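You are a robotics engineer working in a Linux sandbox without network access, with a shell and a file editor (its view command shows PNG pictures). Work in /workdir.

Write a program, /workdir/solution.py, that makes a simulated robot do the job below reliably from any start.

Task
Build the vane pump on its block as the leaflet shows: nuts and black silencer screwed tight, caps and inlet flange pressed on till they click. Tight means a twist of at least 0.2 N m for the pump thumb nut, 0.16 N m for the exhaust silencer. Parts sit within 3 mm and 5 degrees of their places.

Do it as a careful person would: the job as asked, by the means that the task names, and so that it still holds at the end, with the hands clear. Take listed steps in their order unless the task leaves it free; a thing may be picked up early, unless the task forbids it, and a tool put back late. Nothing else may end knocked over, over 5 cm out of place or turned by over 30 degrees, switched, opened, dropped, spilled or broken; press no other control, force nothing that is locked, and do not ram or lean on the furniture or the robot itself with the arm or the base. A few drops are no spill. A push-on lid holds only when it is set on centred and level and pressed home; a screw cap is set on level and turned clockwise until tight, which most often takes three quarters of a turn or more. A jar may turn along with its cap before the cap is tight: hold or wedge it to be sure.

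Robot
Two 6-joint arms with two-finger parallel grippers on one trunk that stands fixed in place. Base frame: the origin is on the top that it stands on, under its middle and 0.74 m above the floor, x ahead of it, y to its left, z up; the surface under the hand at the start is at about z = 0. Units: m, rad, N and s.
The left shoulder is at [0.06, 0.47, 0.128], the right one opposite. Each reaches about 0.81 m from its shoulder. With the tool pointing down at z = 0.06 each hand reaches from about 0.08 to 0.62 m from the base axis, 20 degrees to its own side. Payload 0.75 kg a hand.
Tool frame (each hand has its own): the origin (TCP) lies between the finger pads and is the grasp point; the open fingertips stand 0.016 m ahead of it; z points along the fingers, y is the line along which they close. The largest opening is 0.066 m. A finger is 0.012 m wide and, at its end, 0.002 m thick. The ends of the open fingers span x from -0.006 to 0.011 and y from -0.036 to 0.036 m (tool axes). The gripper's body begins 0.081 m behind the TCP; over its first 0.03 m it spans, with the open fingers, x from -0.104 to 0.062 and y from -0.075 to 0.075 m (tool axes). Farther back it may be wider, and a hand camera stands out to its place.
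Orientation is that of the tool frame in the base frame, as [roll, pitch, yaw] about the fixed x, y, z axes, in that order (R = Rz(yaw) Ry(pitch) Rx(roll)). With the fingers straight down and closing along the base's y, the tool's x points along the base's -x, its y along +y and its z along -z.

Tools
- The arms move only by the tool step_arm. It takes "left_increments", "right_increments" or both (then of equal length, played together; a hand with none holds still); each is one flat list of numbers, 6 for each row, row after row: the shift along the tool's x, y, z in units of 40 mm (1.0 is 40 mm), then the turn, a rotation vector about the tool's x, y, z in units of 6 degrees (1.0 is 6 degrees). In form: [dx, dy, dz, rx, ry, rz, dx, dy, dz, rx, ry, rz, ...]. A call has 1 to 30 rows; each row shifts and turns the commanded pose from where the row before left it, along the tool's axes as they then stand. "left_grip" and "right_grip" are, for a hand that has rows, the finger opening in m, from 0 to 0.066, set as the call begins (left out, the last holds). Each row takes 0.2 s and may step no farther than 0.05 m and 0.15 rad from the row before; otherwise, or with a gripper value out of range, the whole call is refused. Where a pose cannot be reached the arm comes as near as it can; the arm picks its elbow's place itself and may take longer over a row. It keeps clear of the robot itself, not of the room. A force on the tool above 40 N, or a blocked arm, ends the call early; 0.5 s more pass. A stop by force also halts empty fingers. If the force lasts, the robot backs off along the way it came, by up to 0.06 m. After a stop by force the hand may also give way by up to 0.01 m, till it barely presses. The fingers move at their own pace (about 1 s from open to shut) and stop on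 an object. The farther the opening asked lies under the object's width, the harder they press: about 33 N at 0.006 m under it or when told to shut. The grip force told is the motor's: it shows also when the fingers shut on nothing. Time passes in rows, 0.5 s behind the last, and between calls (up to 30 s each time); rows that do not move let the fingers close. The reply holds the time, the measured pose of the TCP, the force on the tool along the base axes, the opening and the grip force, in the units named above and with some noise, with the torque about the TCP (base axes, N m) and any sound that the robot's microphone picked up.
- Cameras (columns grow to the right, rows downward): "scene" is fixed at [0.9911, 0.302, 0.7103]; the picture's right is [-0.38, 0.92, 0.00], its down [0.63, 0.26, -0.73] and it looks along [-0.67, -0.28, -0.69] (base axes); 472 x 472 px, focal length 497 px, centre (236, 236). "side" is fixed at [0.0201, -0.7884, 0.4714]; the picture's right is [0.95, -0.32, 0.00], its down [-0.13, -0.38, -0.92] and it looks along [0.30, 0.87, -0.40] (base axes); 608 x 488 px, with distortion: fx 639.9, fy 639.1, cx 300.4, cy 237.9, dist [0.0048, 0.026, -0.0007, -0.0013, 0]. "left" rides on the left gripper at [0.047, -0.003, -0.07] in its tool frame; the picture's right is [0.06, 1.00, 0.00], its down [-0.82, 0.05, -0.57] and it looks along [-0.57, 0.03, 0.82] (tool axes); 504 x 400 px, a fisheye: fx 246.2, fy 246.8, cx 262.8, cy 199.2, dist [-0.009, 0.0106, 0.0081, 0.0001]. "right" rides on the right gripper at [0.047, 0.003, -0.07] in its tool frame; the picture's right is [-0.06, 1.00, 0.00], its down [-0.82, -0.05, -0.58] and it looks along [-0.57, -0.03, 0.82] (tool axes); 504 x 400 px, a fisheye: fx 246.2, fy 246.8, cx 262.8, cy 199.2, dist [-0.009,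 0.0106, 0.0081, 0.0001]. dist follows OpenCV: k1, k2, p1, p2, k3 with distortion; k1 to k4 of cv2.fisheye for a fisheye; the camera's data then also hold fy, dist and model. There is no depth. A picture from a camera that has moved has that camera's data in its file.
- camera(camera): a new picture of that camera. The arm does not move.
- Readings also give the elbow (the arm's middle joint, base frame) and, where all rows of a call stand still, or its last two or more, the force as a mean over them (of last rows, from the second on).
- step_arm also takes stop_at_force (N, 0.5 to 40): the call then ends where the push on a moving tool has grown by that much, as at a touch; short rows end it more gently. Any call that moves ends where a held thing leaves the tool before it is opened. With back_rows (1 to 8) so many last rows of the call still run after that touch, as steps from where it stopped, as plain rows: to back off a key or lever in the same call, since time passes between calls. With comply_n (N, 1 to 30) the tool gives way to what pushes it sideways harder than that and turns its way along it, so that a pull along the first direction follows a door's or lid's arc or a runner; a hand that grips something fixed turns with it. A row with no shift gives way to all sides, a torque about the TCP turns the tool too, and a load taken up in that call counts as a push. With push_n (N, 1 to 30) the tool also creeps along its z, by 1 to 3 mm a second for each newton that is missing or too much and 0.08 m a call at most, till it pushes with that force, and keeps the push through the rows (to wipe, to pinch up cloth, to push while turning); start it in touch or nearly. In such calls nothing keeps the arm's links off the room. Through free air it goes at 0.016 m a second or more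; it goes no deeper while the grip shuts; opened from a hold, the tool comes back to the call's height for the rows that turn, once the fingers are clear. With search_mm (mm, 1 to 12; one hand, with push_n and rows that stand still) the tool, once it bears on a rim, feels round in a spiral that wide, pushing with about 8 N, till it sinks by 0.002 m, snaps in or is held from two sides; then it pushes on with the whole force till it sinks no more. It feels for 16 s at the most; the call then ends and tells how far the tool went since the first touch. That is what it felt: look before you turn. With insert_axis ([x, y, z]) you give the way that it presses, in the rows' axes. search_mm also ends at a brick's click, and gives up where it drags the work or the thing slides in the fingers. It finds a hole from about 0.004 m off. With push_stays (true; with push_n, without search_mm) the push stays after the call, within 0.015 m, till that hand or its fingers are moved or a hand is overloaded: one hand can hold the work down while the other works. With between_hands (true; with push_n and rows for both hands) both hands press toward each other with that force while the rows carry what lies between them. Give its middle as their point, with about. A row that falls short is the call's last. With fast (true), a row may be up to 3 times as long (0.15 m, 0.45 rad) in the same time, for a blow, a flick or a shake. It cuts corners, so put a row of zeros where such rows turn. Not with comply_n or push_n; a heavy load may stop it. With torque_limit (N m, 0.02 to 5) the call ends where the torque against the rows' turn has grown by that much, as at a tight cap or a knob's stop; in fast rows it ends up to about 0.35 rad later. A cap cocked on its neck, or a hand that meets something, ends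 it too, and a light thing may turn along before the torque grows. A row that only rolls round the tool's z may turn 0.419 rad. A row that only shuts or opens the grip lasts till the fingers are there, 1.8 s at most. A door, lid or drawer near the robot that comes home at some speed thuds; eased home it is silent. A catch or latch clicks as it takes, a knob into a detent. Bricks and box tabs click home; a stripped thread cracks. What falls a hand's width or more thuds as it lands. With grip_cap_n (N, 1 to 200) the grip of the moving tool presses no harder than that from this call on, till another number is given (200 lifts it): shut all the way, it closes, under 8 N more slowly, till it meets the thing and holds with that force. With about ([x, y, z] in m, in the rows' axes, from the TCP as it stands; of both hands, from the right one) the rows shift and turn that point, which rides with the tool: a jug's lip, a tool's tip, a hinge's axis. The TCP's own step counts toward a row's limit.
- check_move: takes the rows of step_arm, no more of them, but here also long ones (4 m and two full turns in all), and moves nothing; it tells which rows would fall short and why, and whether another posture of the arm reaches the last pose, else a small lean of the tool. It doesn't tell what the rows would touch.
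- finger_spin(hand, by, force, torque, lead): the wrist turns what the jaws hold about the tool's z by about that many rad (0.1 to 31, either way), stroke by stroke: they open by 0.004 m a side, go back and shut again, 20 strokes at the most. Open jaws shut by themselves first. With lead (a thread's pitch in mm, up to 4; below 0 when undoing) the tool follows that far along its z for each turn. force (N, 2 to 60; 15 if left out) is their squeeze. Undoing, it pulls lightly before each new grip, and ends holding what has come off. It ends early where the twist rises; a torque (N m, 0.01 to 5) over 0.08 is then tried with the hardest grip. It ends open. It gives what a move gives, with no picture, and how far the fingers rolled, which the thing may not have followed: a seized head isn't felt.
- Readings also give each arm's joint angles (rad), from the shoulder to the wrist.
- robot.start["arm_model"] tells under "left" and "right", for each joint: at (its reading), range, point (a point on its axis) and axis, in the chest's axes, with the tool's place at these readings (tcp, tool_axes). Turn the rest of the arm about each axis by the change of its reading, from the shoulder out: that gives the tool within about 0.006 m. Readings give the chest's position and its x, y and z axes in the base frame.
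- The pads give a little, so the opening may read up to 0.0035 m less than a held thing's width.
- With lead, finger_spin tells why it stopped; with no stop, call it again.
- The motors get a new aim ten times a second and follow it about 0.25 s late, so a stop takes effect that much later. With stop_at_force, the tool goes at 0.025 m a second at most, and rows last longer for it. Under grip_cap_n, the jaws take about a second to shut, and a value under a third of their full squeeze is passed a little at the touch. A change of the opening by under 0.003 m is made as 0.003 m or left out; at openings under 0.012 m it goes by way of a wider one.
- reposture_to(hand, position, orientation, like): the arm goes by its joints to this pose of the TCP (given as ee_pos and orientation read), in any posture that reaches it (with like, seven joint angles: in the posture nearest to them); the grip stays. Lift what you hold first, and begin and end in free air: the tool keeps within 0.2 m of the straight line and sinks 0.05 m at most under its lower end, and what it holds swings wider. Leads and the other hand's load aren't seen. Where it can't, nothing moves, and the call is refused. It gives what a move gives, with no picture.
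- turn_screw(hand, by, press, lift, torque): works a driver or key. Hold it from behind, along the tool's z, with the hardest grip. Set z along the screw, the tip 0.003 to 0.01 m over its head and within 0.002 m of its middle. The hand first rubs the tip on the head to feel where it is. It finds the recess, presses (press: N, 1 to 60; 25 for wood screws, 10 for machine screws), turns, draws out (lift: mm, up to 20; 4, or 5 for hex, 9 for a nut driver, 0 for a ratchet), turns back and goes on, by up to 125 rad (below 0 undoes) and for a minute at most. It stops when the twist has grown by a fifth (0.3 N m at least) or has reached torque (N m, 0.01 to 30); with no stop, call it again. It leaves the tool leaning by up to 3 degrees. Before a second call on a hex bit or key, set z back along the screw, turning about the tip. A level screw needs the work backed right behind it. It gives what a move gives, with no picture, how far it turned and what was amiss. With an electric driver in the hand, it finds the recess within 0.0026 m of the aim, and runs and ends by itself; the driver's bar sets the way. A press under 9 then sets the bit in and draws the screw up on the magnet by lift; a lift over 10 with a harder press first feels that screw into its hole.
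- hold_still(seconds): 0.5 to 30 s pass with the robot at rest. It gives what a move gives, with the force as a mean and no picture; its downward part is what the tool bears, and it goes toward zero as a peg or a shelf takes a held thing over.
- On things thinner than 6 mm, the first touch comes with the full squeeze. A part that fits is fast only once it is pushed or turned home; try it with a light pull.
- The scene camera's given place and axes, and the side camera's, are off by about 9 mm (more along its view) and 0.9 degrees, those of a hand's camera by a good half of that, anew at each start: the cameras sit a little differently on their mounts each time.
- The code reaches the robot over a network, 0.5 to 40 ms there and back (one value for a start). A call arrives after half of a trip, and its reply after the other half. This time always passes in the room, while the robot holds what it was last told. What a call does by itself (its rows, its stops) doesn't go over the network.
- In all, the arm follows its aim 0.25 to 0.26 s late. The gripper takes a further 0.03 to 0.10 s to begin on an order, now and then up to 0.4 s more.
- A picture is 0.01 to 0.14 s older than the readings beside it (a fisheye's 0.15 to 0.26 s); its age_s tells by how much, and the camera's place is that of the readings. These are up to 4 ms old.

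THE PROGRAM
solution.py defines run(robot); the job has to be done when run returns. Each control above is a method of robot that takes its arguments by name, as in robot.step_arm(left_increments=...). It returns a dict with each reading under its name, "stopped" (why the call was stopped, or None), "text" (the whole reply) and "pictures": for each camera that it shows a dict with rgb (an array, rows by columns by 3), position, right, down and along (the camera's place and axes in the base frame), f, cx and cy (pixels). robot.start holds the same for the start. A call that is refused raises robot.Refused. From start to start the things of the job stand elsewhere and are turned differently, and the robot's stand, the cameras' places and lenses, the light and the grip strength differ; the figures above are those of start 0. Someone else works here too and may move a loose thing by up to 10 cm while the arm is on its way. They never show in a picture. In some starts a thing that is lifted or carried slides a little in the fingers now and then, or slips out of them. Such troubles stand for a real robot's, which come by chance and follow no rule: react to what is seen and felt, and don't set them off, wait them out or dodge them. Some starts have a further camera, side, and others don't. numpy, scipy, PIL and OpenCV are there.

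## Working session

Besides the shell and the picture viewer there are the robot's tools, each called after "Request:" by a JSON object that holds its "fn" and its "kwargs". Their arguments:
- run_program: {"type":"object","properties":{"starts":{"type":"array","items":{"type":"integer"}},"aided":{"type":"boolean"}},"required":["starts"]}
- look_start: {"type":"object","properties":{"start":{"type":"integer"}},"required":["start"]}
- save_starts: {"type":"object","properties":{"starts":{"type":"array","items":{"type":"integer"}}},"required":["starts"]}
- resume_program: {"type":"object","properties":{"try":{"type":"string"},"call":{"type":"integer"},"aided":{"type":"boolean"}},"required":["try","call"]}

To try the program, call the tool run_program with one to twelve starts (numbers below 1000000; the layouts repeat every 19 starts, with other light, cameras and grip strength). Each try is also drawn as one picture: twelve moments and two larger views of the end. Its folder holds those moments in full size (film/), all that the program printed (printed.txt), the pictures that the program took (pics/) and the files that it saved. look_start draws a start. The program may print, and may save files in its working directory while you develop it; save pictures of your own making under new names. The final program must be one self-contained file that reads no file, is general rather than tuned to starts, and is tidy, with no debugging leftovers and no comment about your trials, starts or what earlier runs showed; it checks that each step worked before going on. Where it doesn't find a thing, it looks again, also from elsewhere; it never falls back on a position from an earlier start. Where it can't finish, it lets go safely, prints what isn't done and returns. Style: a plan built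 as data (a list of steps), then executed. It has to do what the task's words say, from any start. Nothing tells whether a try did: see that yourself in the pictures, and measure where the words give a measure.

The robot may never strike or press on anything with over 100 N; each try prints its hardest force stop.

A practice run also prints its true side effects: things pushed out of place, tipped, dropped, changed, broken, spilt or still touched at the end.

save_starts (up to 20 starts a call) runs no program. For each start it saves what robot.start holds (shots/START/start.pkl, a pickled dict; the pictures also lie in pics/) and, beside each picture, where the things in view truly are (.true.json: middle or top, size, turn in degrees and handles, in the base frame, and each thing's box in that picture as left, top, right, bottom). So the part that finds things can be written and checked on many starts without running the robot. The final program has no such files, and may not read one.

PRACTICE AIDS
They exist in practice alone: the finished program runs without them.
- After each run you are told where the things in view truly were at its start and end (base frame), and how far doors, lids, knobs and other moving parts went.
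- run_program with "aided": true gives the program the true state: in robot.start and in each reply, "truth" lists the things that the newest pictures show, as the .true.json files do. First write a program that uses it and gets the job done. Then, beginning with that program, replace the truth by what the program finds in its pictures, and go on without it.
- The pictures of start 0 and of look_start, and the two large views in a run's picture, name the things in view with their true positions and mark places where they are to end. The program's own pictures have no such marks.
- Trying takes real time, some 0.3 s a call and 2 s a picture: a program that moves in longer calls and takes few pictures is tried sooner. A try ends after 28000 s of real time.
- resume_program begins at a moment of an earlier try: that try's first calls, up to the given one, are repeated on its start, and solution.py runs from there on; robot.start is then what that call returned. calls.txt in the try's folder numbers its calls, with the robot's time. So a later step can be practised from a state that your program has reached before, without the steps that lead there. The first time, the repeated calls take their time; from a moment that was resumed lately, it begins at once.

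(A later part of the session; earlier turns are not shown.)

Request:
{"fn": "run_program", "kwargs": {"starts": [330,334,343,325,400,401,402,403,404,405], "aided": true}}

```text
start 330: the program ran to its end; ended at 2242 s after 1174 calls; force stops 1, the hardest at 40 N; side effects: none; picture: runs/065_start330/film.png
truly, at the start (base frame, m): tall rotor middle [0.252, -0.106, 0.015], turned 23.0 degrees; tall stator middle [0.214, 0.329, 0.015], turned -10.0 degrees; dividing plate middle [0.263, 0.209, 0.005], turned -105.0 degrees; short rotor middle [0.352, -0.311, 0.01], turned 164.0 degrees; short stator middle [0.174, -0.233, 0.01], turned 2.0 degrees; end plate middle [0.495, -0.182, 0.006], turned -79.0 degrees; brown vane middle [0.24, 0.104, 0.019], turned -90.0 degrees; brown vane middle [0.24, 0.068, 0.019], turned -90.0 degrees; black vane middle [0.24, 0.032, 0.014], turned -90.0 degrees; black vane middle [0.24, -0.004, 0.014], turned -90.0 degrees; pump thumb nut middle [0.309, -0.064, 0.009], turned -109.0 degrees; pump thumb nut middle [0.337, -0.125, 0.009], turned -97.0 degrees; shaft cap middle [0.419, 0.191, 0.009], turned 170.0 degrees; inlet flange middle [0.432, 0.285, 0.015], turned -106.0 degrees; ballast cap middle [0.107, 0.08, 0.009], turned 138.0 degrees; exhaust silencer middle [0.46, 0.36, 0.016], turned -25.0 degrees
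truly, at the end (base frame, m): tall rotor middle [0.39, 0.056, 0.049], turned 91.0 degrees; tall stator middle [0.39, 0.05, 0.049], turned -90.0 degrees; dividing plate middle [0.39, 0.05, 0.069], turned -90.0 degrees; short rotor middle [0.39, 0.056, 0.084], turned 92.0 degrees; short stator middle [0.389, 0.05, 0.084], turned -90.0 degrees; end plate middle [0.39, 0.05, 0.1], turned -90.0 degrees; brown vane middle [0.376, 0.057, 0.049], turned 91.0 degrees; brown vane middle [0.405, 0.056, 0.049], turned -89.0 degrees; black vane middle [0.404, 0.057, 0.084], turned -89.0 degrees; black vane middle [0.375, 0.055, 0.084], turned 90.0 degrees; pump thumb nut middle [0.39, 0.008, 0.115], turned 28.0 degrees; pump thumb nut middle [0.39, 0.092, 0.115], turned 56.0 degrees; shaft cap middle [0.39, 0.056, 0.117], turned 136.0 degrees; inlet flange middle [0.318, 0.101, 0.047], turned -121.0 degrees; ballast cap middle [0.318, 0.05, 0.042], turned -146.0 degrees; exhaust silencer middle [0.318, -0.001, 0.052], turned -4.0 degrees
The pump is built.

start 334: the program ran to its end; ended at 2341 s after 1254 calls; force stops 0; side effects: none; picture: runs/065_start334/film.png
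truly, at the start (base frame, m): tall rotor middle [0.077, -0.203, 0.015], turned 140.0 degrees; tall stator middle [0.169, 0.248, 0.015], turned 2.0 degrees; dividing plate middle [0.45, 0.233, 0.005], turned -90.0 degrees; short rotor middle [0.519, -0.137, 0.01], turned -47.0 degrees; short stator middle [0.211, -0.382, 0.01], turned 100.0 degrees; end plate middle [0.434, -0.253, 0.006], turned 180.0 degrees; brown vane middle [0.24, 0.004, 0.019], turned -90.0 degrees; brown vane middle [0.24, -0.032, 0.019], turned -90.0 degrees; black vane middle [0.24, -0.068, 0.014], turned -90.0 degrees; black vane middle [0.24, -0.104, 0.014], turned -90.0 degrees; pump thumb nut middle [0.304, -0.308, 0.009], turned 135.0 degrees; pump thumb nut middle [0.481, -0.013, 0.009], turned 138.0 degrees; shaft cap middle [0.406, -0.489, 0.009], turned 116.0 degrees; inlet flange middle [0.337, 0.254, 0.015], turned 114.0 degrees; ballast cap middle [0.326, 0.103, 0.009], turned -141.0 degrees; exhaust silencer middle [0.165, 0.03, 0.016], turned -124.0 degrees
truly, at the end (base frame, m): tall rotor middle [0.39, -0.044, 0.049], turned 90.0 degrees; tall stator middle [0.39, -0.051, 0.049], turned -90.0 degrees; dividing plate middle [0.39, -0.05, 0.069], turned -90.0 degrees; short rotor middle [0.39, -0.044, 0.084], turned -90.0 degrees; short stator middle [0.39, -0.05, 0.084], turned -90.0 degrees; end plate middle [0.39, -0.05, 0.1], turned -90.0 degrees; brown vane middle [0.376, -0.043, 0.049], turned 88.0 degrees; brown vane middle [0.405, -0.044, 0.049], turned -90.0 degrees; black vane middle [0.405, -0.043, 0.084], turned -89.0 degrees; black vane middle [0.376, -0.044, 0.084], turned 91.0 degrees; pump thumb nut middle [0.39, -0.008, 0.115], turned -113.0 degrees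; pump thumb nut middle [0.39, -0.092, 0.115], turned -130.0 degrees; shaft cap middle [0.39, -0.044, 0.117], turned -154.0 degrees; inlet flange middle [0.318, 0.001, 0.047], turned 99.0 degrees; ballast cap middle [0.318, -0.05, 0.041], turned 41.0 degrees; exhaust silencer middle [0.318, -0.101, 0.052], turned -149.0 degrees
stack the tall stator: the tall stator isn't between the fingers
stack the dividing plate: the dividing plate isn't between the fingers
The pump is built.

start 343: the program ran to its end; ended at 2224 s after 1193 calls; force stops 1, the hardest at 40 N; side effects: none; picture: runs/065_start343/film.png
truly, at the start (base frame, m): tall rotor middle [0.338, 0.205, 0.015], turned -25.0 degrees; tall stator middle [0.153, 0.325, 0.015], turned 48.0 degrees; dividing plate middle [0.389, 0.31, 0.005], turned 138.0 degrees; short rotor middle [0.184, -0.291, 0.01], turned -118.0 degrees; short stator middle [0.418, -0.181, 0.01], turned -123.0 degrees; end plate middle [0.255, -0.117, 0.006], turned 79.0 degrees; brown vane middle [0.19, 0.104, 0.019], turned -90.0 degrees; brown vane middle [0.19, 0.068, 0.019], turned -90.0 degrees; black vane middle [0.19, 0.032, 0.014], turned -90.0 degrees; black vane middle [0.19, -0.004, 0.014], turned -90.0 degrees; pump thumb nut middle [0.264, 0.191, 0.009], turned -91.0 degrees; pump thumb nut middle [0.272, -0.227, 0.009], turned -166.0 degrees; shaft cap middle [0.085, -0.063, 0.009], turned 145.0 degrees; inlet flange middle [0.457, 0.112, 0.015], turned -90.0 degrees; ballast cap middle [0.322, 0.47, 0.009], turned 139.0 degrees; exhaust silencer middle [0.457, -0.077, 0.016], turned -127.0 degrees
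truly, at the end (base frame, m): tall rotor middle [0.34, 0.056, 0.049], turned 90.0 degrees; tall stator middle [0.34, 0.049, 0.049], turned -90.0 degrees; dividing plate middle [0.34, 0.05, 0.069], turned -90.0 degrees; short stator middle [0.34, 0.049, 0.084], turned -90.0 degrees; end plate middle [0.34, 0.049, 0.1], turned -90.0 degrees; brown vane middle [0.326, 0.056, 0.049], turned 90.0 degrees; brown vane middle [0.355, 0.055, 0.049], turned -90.0 degrees; black vane middle [0.354, 0.056, 0.084], turned -91.0 degrees; black vane middle [0.326, 0.055, 0.084], turned 91.0 degrees; pump thumb nut middle [0.34, 0.008, 0.115], turned 40.0 degrees; pump thumb nut middle [0.34, 0.092, 0.115], turned -79.0 degrees; shaft cap middle [0.34, 0.056, 0.117], turned 132.0 degrees; inlet flange middle [0.268, 0.101, 0.047], turned -60.0 degrees; ballast cap middle [0.268, 0.05, 0.042], turned -72.0 degrees; exhaust silencer middle [0.268, -0.001, 0.052], turned 19.0 degrees
stack the dividing plate: the dividing plate isn't between the fingers
The pump is built.

start 325: the program ran to its end; ended at 2316 s after 1222 calls; force stops 10, the hardest at 40 N; side effects: none; picture: runs/065_start325/film.png
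truly, at the start (base frame, m): tall rotor middle [0.199, 0.229, 0.015], turned 97.0 degrees; tall stator middle [0.48, 0.061, 0.015], turned 73.0 degrees; dividing plate middle [0.351, 0.36, 0.005], turned 127.0 degrees; short rotor middle [0.177, -0.001, 0.01], turned 116.0 degrees; short stator middle [0.247, -0.143, 0.01], turned 172.0 degrees; end plate middle [0.192, -0.268, 0.006], turned 17.0 degrees; brown vane middle [0.24, 0.104, 0.019], turned -90.0 degrees; brown vane middle [0.24, 0.068, 0.019], turned -90.0 degrees; black vane middle [0.24, 0.032, 0.014], turned -90.0 degrees; black vane middle [0.24, -0.004, 0.014], turned -90.0 degrees; pump thumb nut middle [0.395, -0.273, 0.009], turned 98.0 degrees; pump thumb nut middle [0.438, -0.366, 0.009], turned -109.0 degrees; shaft cap middle [0.342, -0.162, 0.009], turned 133.0 degrees; inlet flange middle [0.408, 0.254, 0.015], turned -82.0 degrees; ballast cap middle [0.53, 0.326, 0.009], turned -80.0 degrees; exhaust silencer middle [0.458, -0.103, 0.016], turned 122.0 degrees
truly, at the end (base frame, m): tall rotor middle [0.39, 0.056, 0.049], turned -90.0 degrees; tall stator middle [0.39, 0.05, 0.049], turned -90.0 degrees; dividing plate middle [0.39, 0.05, 0.069], turned -90.0 degrees; short rotor middle [0.39, 0.056, 0.084], turned 90.0 degrees; short stator middle [0.39, 0.05, 0.084], turned -90.0 degrees; end plate middle [0.39, 0.05, 0.1], turned -90.0 degrees; brown vane middle [0.376, 0.055, 0.049], turned 90.0 degrees; brown vane middle [0.404, 0.056, 0.049], turned -91.0 degrees; black vane middle [0.405, 0.056, 0.084], turned -89.0 degrees; black vane middle [0.376, 0.056, 0.084], turned 90.0 degrees; pump thumb nut middle [0.39, 0.008, 0.115], turned -3.0 degrees; pump thumb nut middle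 [0.39, 0.092, 0.115], turned 65.0 degrees; shaft cap middle [0.39, 0.056, 0.117], turned 143.0 degrees; inlet flange middle [0.318, 0.101, 0.047], turned -97.0 degrees; ballast cap middle [0.318, 0.05, 0.041], turned -65.0 degrees; exhaust silencer middle [0.318, -0.001, 0.052], turned 97.0 degrees
stack the tall stator: the right arm was stopped: stopped in row 4 (right hand): the force on the tool passed its limit at 40 N (the readings are from after the stop); the commanded pose is now the measured one
stack the tall stator: the right arm was stopped: stopped in row 7 (right hand): the force on the tool passed its limit at 40 N (the readings are from after the stop); the commanded pose is now the measured one
stack the tall stator: the right arm was stopped: stopped in row 4 (right hand): the force on the tool passed its limit at 40 N (the readings are from after the stop); the commanded pose is now the measured one
stack the tall stator: the right arm was stopped: stopped in row 7 (right hand): the force on the tool passed its limit at 40 N (the readings are from after the stop); the commanded pose is now the measured one
The pump is built.

start 400: the program ran to its end; ended at 2317 s after 1253 calls; force stops 0; side effects: none; picture: runs/065_start400/film.png
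truly, at the start (base frame, m): tall rotor middle [0.338, 0.205, 0.015], turned -25.0 degrees; tall stator middle [0.153, 0.325, 0.015], turned 48.0 degrees; dividing plate middle [0.389, 0.31, 0.005], turned 138.0 degrees; short rotor middle [0.184, -0.291, 0.01], turned -118.0 degrees; short stator middle [0.418, -0.181, 0.01], turned -123.0 degrees; end plate middle [0.255, -0.117, 0.006], turned 79.0 degrees; brown vane middle [0.19, 0.104, 0.019], turned -90.0 degrees; brown vane middle [0.19, 0.068, 0.019], turned -90.0 degrees; black vane middle [0.19, 0.032, 0.014], turned -90.0 degrees; black vane middle [0.19, -0.004, 0.014], turned -90.0 degrees; pump thumb nut middle [0.264, 0.191, 0.009], turned -91.0 degrees; pump thumb nut middle [0.272, -0.227, 0.009], turned -166.0 degrees; shaft cap middle [0.085, -0.063, 0.009], turned 145.0 degrees; inlet flange middle [0.457, 0.112, 0.015], turned -90.0 degrees; ballast cap middle [0.322, 0.47, 0.009], turned 139.0 degrees; exhaust silencer middle [0.457, -0.077, 0.016], turned -127.0 degrees
truly, at the end (base frame, m): tall rotor middle [0.34, 0.056, 0.049], turned 90.0 degrees; tall stator middle [0.341, 0.049, 0.049], turned -90.0 degrees; dividing plate middle [0.34, 0.049, 0.069], turned -90.0 degrees; short rotor middle [0.34, 0.056, 0.084], turned -90.0 degrees; short stator middle [0.34, 0.049, 0.084], turned -90.0 degrees; end plate middle [0.34, 0.049, 0.1], turned -90.0 degrees; brown vane middle [0.326, 0.056, 0.049], turned 90.0 degrees; brown vane middle [0.354, 0.055, 0.049], turned -90.0 degrees; black vane middle [0.354, 0.056, 0.084], turned -91.0 degrees; black vane middle [0.326, 0.056, 0.084], turned 88.0 degrees; pump thumb nut middle [0.34, 0.008, 0.115], turned 37.0 degrees; pump thumb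 nut middle [0.34, 0.092, 0.115], turned -79.0 degrees; shaft cap middle [0.34, 0.056, 0.118], turned 132.0 degrees; inlet flange middle [0.268, 0.101, 0.047], turned -60.0 degrees; ballast cap middle [0.268, 0.05, 0.041], turned -73.0 degrees; exhaust silencer middle [0.268, -0.001, 0.052], turned -4.0 degrees
The pump is built.

start 401: the program ran to its end; ended at 2393 s after 1264 calls; force stops 1, the hardest at 40 N; side effects: none; picture: runs/065_start401/film.png
truly, at the start (base frame, m): tall rotor middle [0.199, 0.229, 0.015], turned 97.0 degrees; tall stator middle [0.48, 0.061, 0.015], turned 73.0 degrees; dividing plate middle [0.351, 0.36, 0.005], turned 127.0 degrees; short rotor middle [0.177, -0.001, 0.01], turned 116.0 degrees; short stator middle [0.247, -0.143, 0.01], turned 172.0 degrees; end plate middle [0.192, -0.268, 0.006], turned 17.0 degrees; brown vane middle [0.24, 0.104, 0.019], turned -90.0 degrees; brown vane middle [0.24, 0.068, 0.019], turned -90.0 degrees; black vane middle [0.24, 0.032, 0.014], turned -90.0 degrees; black vane middle [0.24, -0.004, 0.014], turned -90.0 degrees; pump thumb nut middle [0.395, -0.273, 0.009], turned 98.0 degrees; pump thumb nut middle [0.438, -0.366, 0.009], turned -109.0 degrees; shaft cap middle [0.342, -0.162, 0.009], turned 133.0 degrees; inlet flange middle [0.408, 0.254, 0.015], turned -82.0 degrees; ballast cap middle [0.53, 0.326, 0.009], turned -80.0 degrees; exhaust silencer middle [0.458, -0.103, 0.016], turned 122.0 degrees
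truly, at the end (base frame, m): tall rotor middle [0.39, 0.056, 0.049], turned -90.0 degrees; tall stator middle [0.39, 0.049, 0.049], turned -90.0 degrees; dividing plate middle [0.39, 0.05, 0.069], turned -90.0 degrees; short rotor middle [0.39, 0.056, 0.084], turned 90.0 degrees; short stator middle [0.39, 0.049, 0.084], turned -90.0 degrees; end plate middle [0.39, 0.05, 0.1], turned -90.0 degrees; brown vane middle [0.376, 0.056, 0.049], turned 90.0 degrees; brown vane middle [0.404, 0.056, 0.049], turned -90.0 degrees; black vane middle [0.405, 0.056, 0.084], turned -91.0 degrees; black vane middle [0.376, 0.056, 0.084], turned 89.0 degrees; pump thumb nut middle [0.39, 0.008, 0.115], turned -12.0 degrees; pump thumb nut middle [0.39, 0.092, 0.115], turned 50.0 degrees; shaft cap middle [0.39, 0.056, 0.117], turned 147.0 degrees; inlet flange middle [0.318, 0.101, 0.047], turned -97.0 degrees; ballast cap middle [0.318, 0.05, 0.042], turned -65.0 degrees; exhaust silencer middle [0.318, -0.001, 0.052], turned 97.0 degrees
The pump is built.

start 402: the program ran to its end; ended at 2418 s after 1325 calls; force stops 8, the hardest at 42 N; side effects: none; picture: runs/065_start402/film.png
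truly, at the start (base frame, m): tall rotor middle [0.387, -0.05, 0.015], turned 57.0 degrees; tall stator middle [0.188, 0.248, 0.015], turned 98.0 degrees; dividing plate middle [0.316, 0.224, 0.005], turned -87.0 degrees; short rotor middle [0.29, -0.113, 0.01], turned -161.0 degrees; short stator middle [0.128, -0.29, 0.01], turned -147.0 degrees; end plate middle [0.158, -0.164, 0.006], turned 17.0 degrees; brown vane middle [0.14, 0.104, 0.019], turned -90.0 degrees; brown vane middle [0.14, 0.068, 0.019], turned -90.0 degrees; black vane middle [0.14, 0.032, 0.014], turned -90.0 degrees; black vane middle [0.14, -0.004, 0.014], turned -90.0 degrees; pump thumb nut middle [0.307, -0.312, 0.009], turned 92.0 degrees; pump thumb nut middle [0.381, 0.143, 0.009], turned -89.0 degrees; shaft cap middle [0.331, -0.165, 0.009], turned -169.0 degrees; inlet flange middle [0.5, 0.322, 0.015], turned 78.0 degrees; ballast cap middle [0.357, 0.349, 0.009], turned -145.0 degrees; exhaust silencer middle [0.391, 0.067, 0.016], turned 178.0 degrees
truly, at the end (base frame, m): tall rotor middle [0.29, 0.056, 0.049], turned 90.0 degrees; tall stator middle [0.29, 0.049, 0.049], turned -90.0 degrees; dividing plate middle [0.29, 0.05, 0.069], turned -90.0 degrees; short rotor middle [0.29, 0.056, 0.084], turned -89.0 degrees; short stator middle [0.29, 0.05, 0.084], turned -90.0 degrees; end plate middle [0.29, 0.05, 0.1], turned -90.0 degrees; brown vane middle [0.274, 0.057, 0.049], turned 90.0 degrees; brown vane middle [0.305, 0.056, 0.049], turned -89.0 degrees; black vane middle [0.304, 0.056, 0.084], turned -90.0 degrees; black vane middle [0.276, 0.056, 0.084], turned 90.0 degrees; pump thumb nut middle [0.29, 0.092, 0.115], turned -61.0 degrees; pump thumb nut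 middle [0.29, 0.008, 0.115], turned -20.0 degrees; shaft cap middle [0.29, 0.056, 0.117], turned -135.0 degrees; inlet flange middle [0.218, 0.101, 0.047], turned -28.0 degrees; ballast cap middle [0.218, 0.05, 0.041], turned 35.0 degrees; exhaust silencer middle [0.218, -0.001, 0.052], turned -21.0 degrees
stack the tall stator: the tall stator isn't between the fingers
The pump is built.

start 403: the program ran to its end; ended at 2035 s after 1144 calls; force stops 0; side effects: none; picture: runs/065_start403/film.png
truly, at the start (base frame, m): tall rotor middle [0.341, 0.439, 0.015], turned 65.0 degrees; tall stator middle [0.059, 0.146, 0.015], turned 145.0 degrees; dividing plate middle [0.501, 0.431, 0.005], turned -137.0 degrees; short rotor middle [0.114, -0.02, 0.01], turned -89.0 degrees; short stator middle [0.307, -0.176, 0.01], turned -72.0 degrees; end plate middle [0.506, -0.215, 0.006], turned -65.0 degrees; brown vane middle [0.19, 0.154, 0.019], turned -90.0 degrees; brown vane middle [0.19, 0.118, 0.019], turned -90.0 degrees; black vane middle [0.19, 0.082, 0.014], turned -90.0 degrees; black vane middle [0.19, 0.046, 0.014], turned -90.0 degrees; pump thumb nut middle [0.448, 0.258, 0.009], turned 104.0 degrees; pump thumb nut middle [0.288, -0.064, 0.009], turned 72.0 degrees; shaft cap middle [0.395, -0.214, 0.009], turned -124.0 degrees; inlet flange middle [0.33, 0.284, 0.015], turned -82.0 degrees; ballast cap middle [0.116, 0.236, 0.009], turned 150.0 degrees; exhaust silencer middle [0.262, 0.264, 0.016], turned 44.0 degrees
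truly, at the end (base frame, m): tall rotor middle [0.34, 0.106, 0.049], turned 91.0 degrees; tall stator middle [0.34, 0.1, 0.049], turned -90.0 degrees; dividing plate middle [0.34, 0.101, 0.069], turned -90.0 degrees; short rotor middle [0.34, 0.106, 0.084], turned -93.0 degrees; short stator middle [0.34, 0.1, 0.084], turned -91.0 degrees; end plate middle [0.34, 0.1, 0.1], turned -90.0 degrees; brown vane middle [0.325, 0.107, 0.049], turned 91.0 degrees; brown vane middle [0.354, 0.106, 0.049], turned -89.0 degrees; black vane middle [0.354, 0.106, 0.084], turned -92.0 degrees; black vane middle [0.325, 0.107, 0.084], turned 85.0 degrees; pump thumb nut middle [0.34, 0.142, 0.115], turned -121.0 degrees; pump thumb nut middle [0.34, 0.058, 0.115], turned -178.0 degrees; shaft cap middle [0.34, 0.106, 0.117], turned -107.0 degrees; inlet flange middle [0.268, 0.151, 0.047], turned -94.0 degrees; ballast cap middle [0.268, 0.1, 0.041], turned -121.0 degrees; exhaust silencer middle [0.268, 0.049, 0.052], turned 77.0 degrees
The pump is built.

start 404: the program ran to its end; ended at 2462 s after 1269 calls; force stops 0; side effects: none; picture: runs/065_start404/film.png
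truly, at the start (base frame, m): tall rotor middle [0.061, 0.122, 0.015], turned 58.0 degrees; tall stator middle [0.082, 0.266, 0.015], turned 26.0 degrees; dividing plate middle [0.383, 0.378, 0.005], turned -37.0 degrees; short rotor middle [0.392, 0.028, 0.01], turned -84.0 degrees; short stator middle [0.159, -0.24, 0.01], turned 39.0 degrees; end plate middle [0.413, -0.385, 0.006], turned -33.0 degrees; brown vane middle [0.14, 0.054, 0.019], turned -90.0 degrees; brown vane middle [0.14, 0.018, 0.019], turned -90.0 degrees; black vane middle [0.14, -0.018, 0.014], turned -90.0 degrees; black vane middle [0.14, -0.054, 0.014], turned -90.0 degrees; pump thumb nut middle [0.275, 0.138, 0.009], turned 71.0 degrees; pump thumb nut middle [0.566, -0.164, 0.009], turned -97.0 degrees; shaft cap middle [0.141, -0.107, 0.009], turned 24.0 degrees; inlet flange middle [0.168, 0.13, 0.015], turned 170.0 degrees; ballast cap middle [0.316, -0.148, 0.009], turned 23.0 degrees; exhaust silencer middle [0.411, -0.167, 0.016], turned 81.0 degrees
truly, at the end (base frame, m): tall stator middle [0.291, 0.0, 0.049], turned -90.0 degrees; dividing plate middle [0.29, 0.0, 0.069], turned -90.0 degrees; short rotor middle [0.29, 0.005, 0.084], turned -89.0 degrees; short stator middle [0.29, -0.001, 0.084], turned -90.0 degrees; end plate middle [0.29, 0.0, 0.1], turned -90.0 degrees; brown vane middle [0.276, 0.006, 0.049], turned 89.0 degrees; brown vane middle [0.304, 0.006, 0.049], turned -89.0 degrees; black vane middle [0.304, 0.006, 0.084], turned -91.0 degrees; black vane middle [0.275, 0.005, 0.084], turned -84.0 degrees; pump thumb nut middle [0.29, -0.042, 0.115], turned 130.0 degrees; pump thumb nut middle [0.29, 0.042, 0.115], turned 138.0 degrees; shaft cap middle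 [0.29, 0.006, 0.117], turned 44.0 degrees; inlet flange middle [0.218, 0.051, 0.047], turned -155.0 degrees; ballast cap middle [0.218, 0.0, 0.042], turned 112.0 degrees; exhaust silencer middle [0.218, -0.051, 0.052], turned -1.0 degrees; vacuum grease carton middle [0.61, -0.52, 0.023], turned -81.0 degrees
slot the black vane: the black vane isn't between the fingers
The pump is built.

start 405: the program ran to its end; ended at 2115 s after 1157 calls; force stops 0; side effects: none; picture: runs/065_start405/film.png
truly, at the start (base frame, m): tall rotor middle [0.505, 0.303, 0.015], turned -35.0 degrees; tall stator middle [0.163, 0.299, 0.015], turned 162.0 degrees; dividing plate middle [0.329, 0.271, 0.005], turned -113.0 degrees; short rotor middle [0.298, -0.132, 0.01], turned 119.0 degrees; short stator middle [0.113, 0.038, 0.01], turned 106.0 degrees; end plate middle [0.123, -0.175, 0.006], turned 51.0 degrees; brown vane middle [0.19, 0.104, 0.019], turned -90.0 degrees; brown vane middle [0.19, 0.068, 0.019], turned -90.0 degrees; black vane middle [0.19, 0.032, 0.014], turned -90.0 degrees; black vane middle [0.19, -0.004, 0.014], turned -90.0 degrees; pump thumb nut middle [0.37, -0.121, 0.009], turned 90.0 degrees; pump thumb nut middle [0.282, -0.241, 0.009], turned -122.0 degrees; shaft cap middle [0.441, -0.245, 0.009], turned -29.0 degrees; inlet flange middle [0.472, 0.167, 0.015], turned -124.0 degrees; ballast cap middle [0.228, 0.099, 0.009], turned 38.0 degrees; exhaust silencer middle [0.334, 0.424, 0.016], turned -99.0 degrees
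truly, at the end (base frame, m): tall rotor middle [0.34, 0.056, 0.049], turned -91.0 degrees; tall stator middle [0.34, 0.049, 0.049], turned -90.0 degrees; dividing plate middle [0.34, 0.05, 0.069], turned -90.0 degrees; short rotor middle [0.34, 0.056, 0.084], turned 91.0 degrees; short stator middle [0.34, 0.049, 0.084], turned -90.0 degrees; end plate middle [0.34, 0.05, 0.1], turned -90.0 degrees; brown vane middle [0.325, 0.057, 0.049], turned 90.0 degrees; brown vane middle [0.354, 0.056, 0.049], turned -89.0 degrees; black vane middle [0.354, 0.056, 0.084], turned -88.0 degrees; black vane middle [0.326, 0.056, 0.084], turned 91.0 degrees; pump thumb nut middle [0.34, 0.008, 0.115], turned -161.0 degrees; pump thumb nut middle [0.34, 0.092, 0.115], turned -30.0 degrees; shaft cap middle [0.34, 0.056, 0.117], turned 17.0 degrees; inlet flange middle [0.268, 0.101, 0.047], turned -123.0 degrees; ballast cap middle [0.268, 0.05, 0.041], turned 9.0 degrees; exhaust silencer middle [0.268, -0.001, 0.052], turned 142.0 degrees
The pump is built.
```

```bash
cd /workdir; ls; ls runs | tail -15; wc -l src/*.py; cat dev/tr.sh
```

```text
dev
pics
runs
shots
solution.py
src
start0
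v
063_start330
063_start334
063_start336
063_start343
064_start341
065_start325
065_start330
065_start334
065_start343
065_start400
065_start401
065_start402
065_start403
065_start404
065_start405
   108 src/a_geom.py
   330 src/b_vision.py
   179 src/c_parts.py
   294 src/d_arm.py
    66 src/e_find.py
   169 src/f_bench.py
   213 src/g_route.py
   235 src/h_work.py
   407 src/i_fit.py
   158 src/j_fasten.py
    51 src/k_plan.py
  2210 total
#!/bin/bash
# tr.sh RUN [tail N] [width]
grep -v -e "REPLY camera" -e 'REPLY step_arm None {"[a-z]* joints allow[^{]*]}$' /workdir/runs/$1*/trace.txt | sed -E 's/"[a-z]+ joints allow a turn about the tool.s z of": \[[^]]*\],? ?//; s/  +/ /g' | cut -c1-${3:-200} | tail -${2:-40}
```

```bash
cd /workdir; cat src/i_fit.py
```

```text
# ---------------------------------------------------------------- handling the parts

NUDGES = [(0, 0), (0, 0), *[(r * MM * np.cos(a), r * MM * np.sin(a))
                            for r, count in ((1.2, 6), (2.2, 8)) for a in np.arange(count) * 2 * np.pi * 5 / count]]
PLAY = np.array([0.9, 0.9, 0]) * MM
Doubt = namedtuple("Doubt", "aside down swing tries")
SLID = [Doubt(0.0005, 0.0005, 0.008, 1), Doubt(0.0007, 0.004, 0.02, 4)]
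SHIFTED = [Doubt(0.003, 0.003, 0.008, 4)]
SWUNG = [Doubt(0.002, 0.003, 0.08, 6), Doubt(0.002, 0.003, 0.3, 10)]


def squared(part):
    """A held part's pose in the tool's frame, once the closing pads have centred it and lined it up."""
    T, flat = part.T, part.grip.endwise or part.kind.period and len(part.grip.sides) <= 2
    middle = apply(T, part.grip.middle)
    across = np.eye(3)[np.argmax(np.abs(T[1, :3]))] * T[1, :3] if flat else T[1, :3] * [1, 1, 0]
    return pose(middle * [1, 0, 1], turn_between(T[:3, :3] @ unit(across), (0, 1, 0))) @ shift(*-middle) @ T


def encloses(part, thing, prism):
    """Whether a round part sits over this slim prism of a thing."""
    middle = apply(thing.T, (*prism.outline[:, :2].mean(0), 0))
    return not part.kind.period and np.ptp(prism.outline[:, 1]) < 0.015 and norm((middle - part.T[:3, 3])[:2]) < 0.004


class Handler(Explorer):
    """Picks parts up, keeps an eye on them in the hand and sets them down."""

    def settle(self, arm, T, within, tries=3, about=np.eye(4)):
        """Move to T while the tool's point `about` is too far off. Tells how far off it stays."""
        for left in range(tries, -1, -1):
            miss = (arm.tool() @ about - T @ about)[:3, 3]
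            if norm(miss * [1, 1, 0.5]) < within or not left:
                trace('settle',tries-left,miss*1000) #DEV
                return miss
            self.move(arm, T)

    def take(self, part, leg):
        """Look at a part twice on the way down to it, grip it and lift it."""
        arm, kind, planned = leg.arm, part.kind, part.T
        G = inv(planned) @ leg.take.tool
        clear = apply(planned, kind.solid.points)[:, 2].max() - apply(leg.take.tool, PAD[:3, 3])[2] + 0.018
        self.travel(arm, in_reach(arm, raised(backed(leg.take.tool, clear), 0.04)), leg.take.gap)
        for along in (0.004, 0.002):
            if not self.refit(self.look(arm), part, along):
                self.seek_again(part)
                raise Moved(f"the {kind.name} has been moved")
            change = twist(inv(planned) @ part.T)
            if norm(change[:3]) > 0.008 or norm(change[3:]) > 8 * DEG:
                raise Moved(f"the {kind.name} has been moved")
            if along > 0.003:
                self.move(arm, in_reach(arm, backed(part.T @ G, clear)))
        self.move(arm, backed(part.T @ G, 0.008), 0.008)
        if self.settle(arm, part.T @ G, 0.001)[2] > 0.005:
            raise Trouble(f"the fingers met something beside the {kind.name}")
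        if apply(part.T, kind.solid.points)[:, 2].max() - tips(part.T @ G)[:, 2].min() < 0.0045:
            arm.follow(arm.line(raised(part.T @ G, -0.005), 0.002), relax=False)
        self.bench.loose.remove(part)
        arm.held = Thing(kind, inv(arm.tool()) @ part.T, leg.take.grip)
        arm.grip(0)
        arm.check_grip()
        self.move(arm, in_reach(arm, raised(arm.tool(), 0.03)), 0.006)
        self.see_held(arm, self.look(arm), SHIFTED, SWUNG)

    def see_held(self, arm, view, likely=SLID, unlikely=SHIFTED + SWUNG):
        """Fit the held part anew: it may have moved between the pads. A vane seen edge-on shows
        too little to tell the unlikely ways from edges behind it."""
        arm.check_grip()
        tool, kind, grip, guess = arm.tool(), arm.held.kind, arm.held.grip, squared(arm.held)
        seen = copy.copy(view)
        seen.screens = bodies(fingers(round(grip.width / MM) + 2.6), tool)
        seen = self.bench.screened(seen, kind, tool @ guess)
        to_own = adjoint(inv(guess) @ PAD @ turn_y(np.arctan2(-tool[2, 0], -tool[2, 2])))
        fit = Fit(tool @ guess, support=-np.inf)
        for aside, down, swing, tries in likely + unlikely if grip.width > 0.005 else likely:
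            doubt = to_own @ np.diag(np.array([aside, 0.0004, down, 0.008, swing, 0.012]) ** 2) @ to_own.T
            reaches = (14, 8, 4, 2, 2) if tries > 1 else (3, 2, 2)
            further = best_fit(seen, grip.edges or kind.shape, tool @ guess, doubt, tries, reaches)
            if further.support > 1.08 * fit.support + 0.7:
                fit = further
        trace('held',round(arm.gap*1000,1),round(fit.support,1),round(fit.score,2),round(fit.share,2),twist(inv(PAD)@inv(tool)@fit.T@inv(arm.held.T)@PAD)*SC,note('held',seen,[(kind.shape,fit.T)])) #DEV
        arm.held.T = inv(tool) @ fit.T if fit.score > 0.35 and fit.share > 0.15 else guess

    def see_swung(self, arm):
        """Fit a held vane that has met something. Pictures from three places are merged, so that
        it stands out against the lightest of their backgrounds."""
        start, pictures = raised(arm.tool(), 0.004), []
        for aside in (0.011, -0.011, 0):
            self.move(arm, start @ shift(y=aside))
            pictures.append(arm.picture())
        merged = np.max([picture["rgb"] for picture in pictures], 0)
        self.see_held(arm, arm.view({**pictures[-1], "rgb": merged}), SLID + SHIFTED + SWUNG, [])

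    def let_go(self, arm, gap):
        """Stop pushing, open the fingers and lift them clear. Gives the part as it was left."""
        arm.relax()
        part, arm.held = Thing(arm.held.kind, arm.part()), None
        arm.grip(gap)
        self.withdraw(arm)
        return part

    def withdraw(self, arm):
        self.move(arm, raised(arm.tool(), 0.012), 0.004)
        self.move(arm, in_reach(arm, raised(arm.tool(), 0.035)))

    def standing(self, arm, T):
        """The tool's pose that stands the held part at T, or as near above it as the fingertips allow."""
        tool = T @ inv(arm.held.T)
        return raised(tool, max(0.0015 - lowest(hand(round(arm.held.grip.openings[0] / MM)), tool), 0))

    def set_down(self, arm, T, gap):
        """Stand the held part on the table at T."""
        self.travel(arm, in_reach(arm, raised(self.standing(arm, T), 0.02)))
        self.see_held(arm, self.look(arm))
        self.move(arm, raised(self.standing(arm, T), 0.006))
        self.move(arm, raised(self.standing(arm, T), -0.003), 0.003, relax=False)
        part = self.let_go(arm, gap)
        part.T = shift(*(part.T - T)[:2, 3]) @ T
        self.bench.loose.append(part)

    def shelve(self, arm):
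        """Set the held part on a free spot of the table, away from where it is now: in a way that it
        can rest, else just as it hangs in the fingers."""
        part = Thing(arm.held.kind, arm.part())
        self.rise(arm)
        turns = range(0, 360, round(part.kind.period / DEG) or 20)
        for rests in (part.kind.rests, [part.kind.rest(DOWN @ shift(*-arm.held.T[:3, 3]) @ arm.held.T)]):
            spots = [T @ turn_z(yaw * DEG) for T in self.router.stops(part, rests) for yaw in turns
                     if norm((T - part.T)[:2, 3]) > 0.1]
            tools = [(T, self.standing(arm, T)) for T in spots if slant(T @ inv(arm.held.T)) < 65 * DEG]
            ways = sorted(((strain(arm, tool) + 8 * tool[2, 1] ** 2, T, tool) for T, tool in tools), key=itemgetter(0))
            ways = [(cost, T, self.router.grasp(arm, arm.held.grip, tool)) for cost, T, tool in ways[:40]]
            for cost, T, grasp in sorted(ways, key=lambda way: way[0] + way[2].cost):
                if cost + grasp.cost < np.inf and arm.allows(self.way(arm, grasp.tool)):
                    return self.set_down(arm, T, grasp.gap)
        raise Trouble(f"there is no room to set the {part.kind.name} down")

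    def plan_leg(self, step, target):
        """The part to move next on the way to having the step's part at the target, and its leg."""
        kind = step.kind
        for _ in range(20):
            parts = [part for part in self.bench.loose if part.kind is kind] or [self.seek(kind)]
            for part in self.bench.loose:
                part.T = raised(part.T, max(-lowest(part.kind.solid, part.T), 0))
            part = min(parts, key=lambda part: norm(part.T[:3, 3] - target[:3, 3]))
            legs = self.router.route(part, target, step.steepest, step.entry)
            part, leg = (part, legs[0]) if legs else self.router.unblock(part)
            if leg is None:
                self.seek_again(part)
                break
            trace('route',part.kind.name,[f"{l.arm.side} {slant(l.take.tool)/DEG:.0f}/{slant(l.give.tool)/DEG:.0f} ({l.take.cost:.1f},{l.give.cost:.1f}) {l.target[:2,3]}" for l in legs] if legs else ('LIFT',leg.arm.side,round(slant(leg.take.tool)/DEG),round(leg.take.cost,1),leg.take.grip.width,leg.take.gap)) #DEV
            self.make_way(leg.arm)
            refused = [(leg.arm, grasp.tool, np.inf) for grasp in (leg.take, leg.give)
                       if grasp and not leg.arm.allows(self.way(leg.arm, grasp.tool))]
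            if not refused:
                return part, leg
            self.router.barred += refused
        raise Trouble(f"no hand can get at the {kind.name}")

    def bring(self, step, target):
        """Get the step's part into the hand that will take it to the target. Gives the leg and the part's end pose."""
        for _ in range(9):
            part, leg = self.plan_leg(step, target)
            end = leg.give and leg.give.tool @ inv(leg.take.tool) @ part.T
            try:
                self.take(part, leg)
            except Moved:
                trace('MOVED') #DEV
                continue
            except Trouble:
                self.router.barred.append((leg.arm, leg.take.tool, 1.0))
                raise
            if leg.target is target:
                return leg, end
            if leg.give:
                self.set_down(leg.arm, end, leg.give.gap)
            else:
                self.shelve(leg.arm)
        raise Trouble(f"the {step.kind.name} couldn't be brought")


class Fitter(Handler):
    """Builds the parts in. Places are reckoned from the block, as the working hand's camera sees it."""

    def see_block(self, arm, view, part):
        """The block's pose as this arm finds it, in a view that shows the part before it."""
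        block = self.bench.block
        seen = self.bench.screened(view, block.kind, block.T, block)
        seen.screens = seen.screens + bodies(part.kind.shape, part.T)
        fit = best_fit(seen, block.kind.shape, block.T, self.calibration.doubt(arm, arm.q), 2, (9, 5, 3, 2, 2))
        trace('block',round(fit.score,2),round(fit.support),twist(inv(block.T@shift(0.03,0,0.1))@fit.T@shift(0.03,0,0.1))*SC,note('block',seen,[(block.kind.shape,fit.T)])) #DEV
        return fit.T if fit.score > 0.3 else block.T

    def sight(self, arm):
        view = self.look(arm)
        self.see_held(arm, view)
        return self.see_block(arm, view, Thing(arm.held.kind, arm.part()))

    def place(self, step):
        """The step's place in the block's frame."""
        host = next((thing for thing in self.bench.built if thing.kind is step.host), self.bench.block)
        return inv(self.bench.block.T) @ host.T @ step.place

    def fetch(self, step):
        """Get the step's part in hand. Gives the leg, and the part's pose at release in the block's frame."""
        leg, end = self.bring(step, self.bench.block.T @ raised(self.place(step), step.drop))
        return leg, inv(self.bench.block.T) @ end

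    def lower(self, arm, T, entry):
        """Lower the held part, in short steps near the entry's height, to a little below T or till it is held up."""
        goal = z = arm.part()[2, 3]
        while goal > T[2, 3] - 0.005 and z - goal < 0.0045:
            goal = max(goal - (0.003 if goal > entry - 0.01 else 0.008), T[2, 3] - 0.005)
            if not arm.follow(arm.line(at_height(T, goal) @ inv(arm.held.T), 0.003), relax=False):
                break
            z = arm.part()[2, 3]
            trace('lower',round(goal*1000),(arm.part()-at_height(T,goal))[:3,3]*1000,arm.force) #DEV

    def insert(self, arm, step, place, again=False):
        """Lower the held part to its place, lifting it and shifting it a little when it catches.
        A vane is lifted above the shaft, which else hides it from the camera."""
        def over(block, z):
            return block @ at_height(place, z) @ inv(arm.held.T)

        hover = step.entry + 0.004
        for count, nudge in enumerate(NUDGES):
            if step.host or not count:
                lookout = SHAFT_TOP * MM if step.host else hover + 0.012
                self.travel(arm, in_reach(arm, over(self.bench.block.T, lookout)))
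                if count or again:
                    self.see_swung(arm)
                block = self.sight(arm)
                if self.router.room(over(self.bench.block.T, place[2, 3]), arm.held.grip.width) < -0.001:
                    raise Trouble(f"the {step.kind.name} has slid too far in the fingers")
                self.move(arm, over(block, hover + 0.004), 0.008)
                self.settle(arm, over(block, hover), 0.001, 2, arm.held.T)
            aim = self.sight(arm) @ shift(*nudge)
            if norm(self.settle(arm, over(aim, hover), 0.0008, 2, arm.held.T)[:2]) > 0.005:
                raise Trouble(f"the {step.kind.name} can't be brought over its place")
            self.lower(arm, aim @ place, step.entry)
            block = self.sight(arm)
            now = inv(block) @ arm.part()
            trace('INSERTED',twist(inv(place)@now)*SC) #DEV
            if now[2, 3] - place[2, 3] < 0.003:
                if norm((now - place)[:2, 3]) > 0.006:
                    raise Trouble(f"the {step.kind.name} has come down beside its place")
                return block
            hover = hover if step.host else now[2, 3] + 0.004
            self.move(arm, over(block, hover), 0.003)
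        raise Trouble(f"the {step.kind.name} won't go in")

    def block_view(self, arm, part):
        """A new view, its camera placed by what it shows of the block; and the block as the arm finds it."""
        view = self.look(arm)
        block = self.see_block(arm, view, part)
        back = self.bench.block.T @ inv(block)
        view.T, view.screens = back @ view.T, [moved(screen, back) for screen in view.screens]
        return view, block

    def locate(self, view, part, along, sunk=False):
        """Fit a part on the block anew. Of one that is sunk into others, only the top shows."""
        level = part.T[2, 3] + (part.kind.height + 0.004 if sunk else 0.004)
        view, shape = copy.copy(view), part.kind.top if sunk else part.kind.shape
        for thing in (thing for thing in self.bench.built + [self.bench.block] if thing is not part):
            higher = [prism for prism in thing.kind.shape
                      if thing.T[2, 3] + prism.z1 > level and not encloses(part, thing, prism)]
            view.screens = view.screens + bodies(higher, thing.T)
        to_own = adjoint(shift(z=part.kind.height / 2))
        turn, tries = (0.1, 6) if part.kind in ROTORS else (0.04 if part.kind.period else 0.001, 3)
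        doubt = np.r_[along, along, 0.002, 8 * along, 8 * along, turn]
        fit = best_fit(view, shape, part.T, to_own @ np.diag(doubt ** 2) @ to_own.T, tries, (8, 4, 2, 2))
        fit.seen,fit.shape=view,shape #DEV
        return fit

    def inspect(self, arm, step):
        """The step's part, if the camera finds it in its place or, after further looks, caught above it."""
        kind, seat, sunk = step.kind, self.bench.block.T @ self.place(step), step.host is not None
        top = apply(seat, (0, 0, kind.height))
        others = (self.viewpoints(arm, top, 0.17, [(yaw, 0) for yaw, _ in ALL_SIDES], PLUMB) if sunk
                  else self.viewpoints(arm, top, 0.17, ALL_SIDES))
        heights = np.arange(seat[2, 3], seat[2, 3] + MM if sunk else step.entry + 0.004, 0.005)
        merits, part = np.zeros(len(heights)), None
        for T in (None, *islice(others, 2)):
            if T is not None:
                self.travel(arm, T, FULL_GAP)
            view, _ = self.block_view(arm, Thing(kind, seat))
            fits = [self.locate(view, Thing(kind, at_height(seat, z)), 0.001, sunk) for z in heights]
            merits += [fit.support * fit.score * (1.3 if fit is fits[0] else 1) for fit in fits]
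            fit = fits[np.argmax(merits)]
            trace('inspect',step.kind.name,round(fit.score,2),round(fit.share,2),round(fit.support),twist(inv(seat)@fit.T)*SC,np.round([f.support*f.score for f in fits],1),tint_fits(fit.seen,step.kind,fit.T,kind.height-MM),note('sits',fit.seen,[(fit.shape,fit.T)])) #DEV
            if sunk and fit.share > 0.55 and tint_fits(view, kind, fit.T, kind.height - MM):
                fit.T = at_height(fit.T, seat[2, 3])
            elif sunk or fit.share < 0.2:
                continue
            if fit.score > 0.4:
                self.follow_rotor(view, seat)
                part = Thing(kind, fit.T)
                if fit.T[2, 3] < seat[2, 3] + 0.003:
                    break
        return part

    def follow_rotor(self, view, seat):
        """A rotor has play on its shaft: see how the one beside this seat stands now."""
        for rotor in self.bench.built:
            if rotor.kind in ROTORS and (np.abs(rotor.T - seat)[:3, 3] < (0.02, 0.02, 0.005)).all():
                fit = self.locate(view, rotor, 0.0005, True)
                trace('rotor',round(fit.score,2),round(fit.share,2),twist(inv(self.bench.block.T)@fit.T)*SC,true_yaws(),note('rotor',fit.seen,[(fit.shape,fit.T)])) #DEV
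                if fit.score > 0.4:
                    rotor.T = at_height(fit.T, rotor.T[2, 3])

    def on_place(self, step, height=0.003):
        """The loose part that lies on the step's place, or up to this much above it."""
        seat = self.bench.block.T @ self.place(step)
        for part in self.bench.loose:
            miss = twist(inv(seat) @ part.T)
            if (part.kind is step.kind and norm(miss[:2]) < 0.003 and miss[2] < height
                    and norm([*miss[3:5], wrap(miss[5], part.kind.period) if part.kind.period else 0]) < 5 * DEG):
                return part

    def accept(self, step, height=0.003):
        """Count the step's part as built in, if it lies in its place."""
        part = self.on_place(step, height)
        if part is None:
            raise Trouble(f"the {step.kind.name} isn't in its place")
        self.bench.loose.remove(part)
        seat = self.bench.block.T @ self.place(step)
        part.T = shift(*seat[:3, 3] + np.clip((part.T - seat)[:3, 3], -PLAY, PLAY)) @ turn_z(yaw_of(part.T))
        self.bench.build_in(part)

    def release(self, leg, step):
        """Let go of the part on its place, and see where it stays."""
        self.let_go(leg.arm, leg.give.gap)
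        self.look_after(leg.arm, step)

    def look_after(self, arm, step):
        """Look for the step's part on its place, else round about; from now on it counts as loose."""
        part = self.inspect(arm, step)
        if part is None:
            self.seek(step.kind, (self.bench.block.T @ self.place(step))[:3, 3])
        else:
            self.bench.loose.append(part)

    def straighten(self, arm, step, block, place):
        """A vane turns its rotor on the shaft. Draw the first one back, past the middle by the play in the slot.
        It may land askew, so with the second one turn the rotor to and fro, and then to the middle."""
        def aside():
            return (inv(block) @ arm.part())[1, 3] - SHAFT_Y * MM

        def draw(goal, angle=0):
            T = shift(place[0, 3], SHAFT_Y * MM + goal, place[2, 3] - 0.003)
            self.move(arm, block @ T @ turn_z(angle + np.pi * round(yaw_of(place) / np.pi)) @ inv(arm.held.T))
            trace('drawn',round(goal*1000,2),round(aside()*1000,2),true_yaws()) #DEV

        def turn():
            view, _ = self.block_view(arm, Thing(step.kind, arm.part()))
            self.follow_rotor(view, self.bench.block.T @ self.place(step))
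            return wrap(yaw_of(self.place(step)), np.pi)

        trace('aside',round(aside()*1000,2),true_yaws()) #DEV
        if not any(thing.kind is step.kind for thing in self.bench.built):
            return draw(-np.clip(0.5 * aside(), -0.0007, 0.0007))
        now = turn()
        for angle in np.array([1, -1, 0]) * np.copysign(4 * DEG, now):
            goal = aside()
            for _ in range(4 if angle else 8):
                if abs(angle - now) > 1.3 * DEG:
                    goal = np.clip(goal + (angle - now) * (place[0, 3] - PAD_X * MM), -0.003, 0.003)
                    draw(goal, angle)
                    now = turn()

    def wedged(self, arm, gap):
        """Let the held vane drop home, and shut the fingers again: if they find it still there, it is held anew."""
        arm.relax()
        T = arm.part()
        arm.grip(gap)
        self.move(arm, raised(arm.tool(), 0.004))
        arm.grip(0)
        arm.held.T = inv(arm.tool()) @ T
        trace('pinch',round(arm.gap*1000,1),true_yaws()) #DEV
        return arm.grips()

    def slot(self, step):
        """Lower a vane into its slot, and again if it wedges there."""
        if not self.on_place(step):
            leg, place = self.fetch(step)
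            arm = leg.arm
            for count in range(3):
                self.straighten(arm, step, self.insert(arm, step, place, again=count > 0), place)
                if not self.wedged(arm, leg.give.gap):
                    break
            else:
                raise Trouble(f"the {step.kind.name} wedges in its slot")
            arm.held = None
            self.withdraw(arm)
            arm.grip(leg.give.gap)
            self.look_after(arm, step)
        self.accept(step)

    def stack(self, step):
        """Lower the part over the shaft and the studs."""
        if not self.on_place(step):
            leg, place = self.fetch(step)
            self.insert(leg.arm, step, place)
            self.release(leg, step)
        self.accept(step)
```

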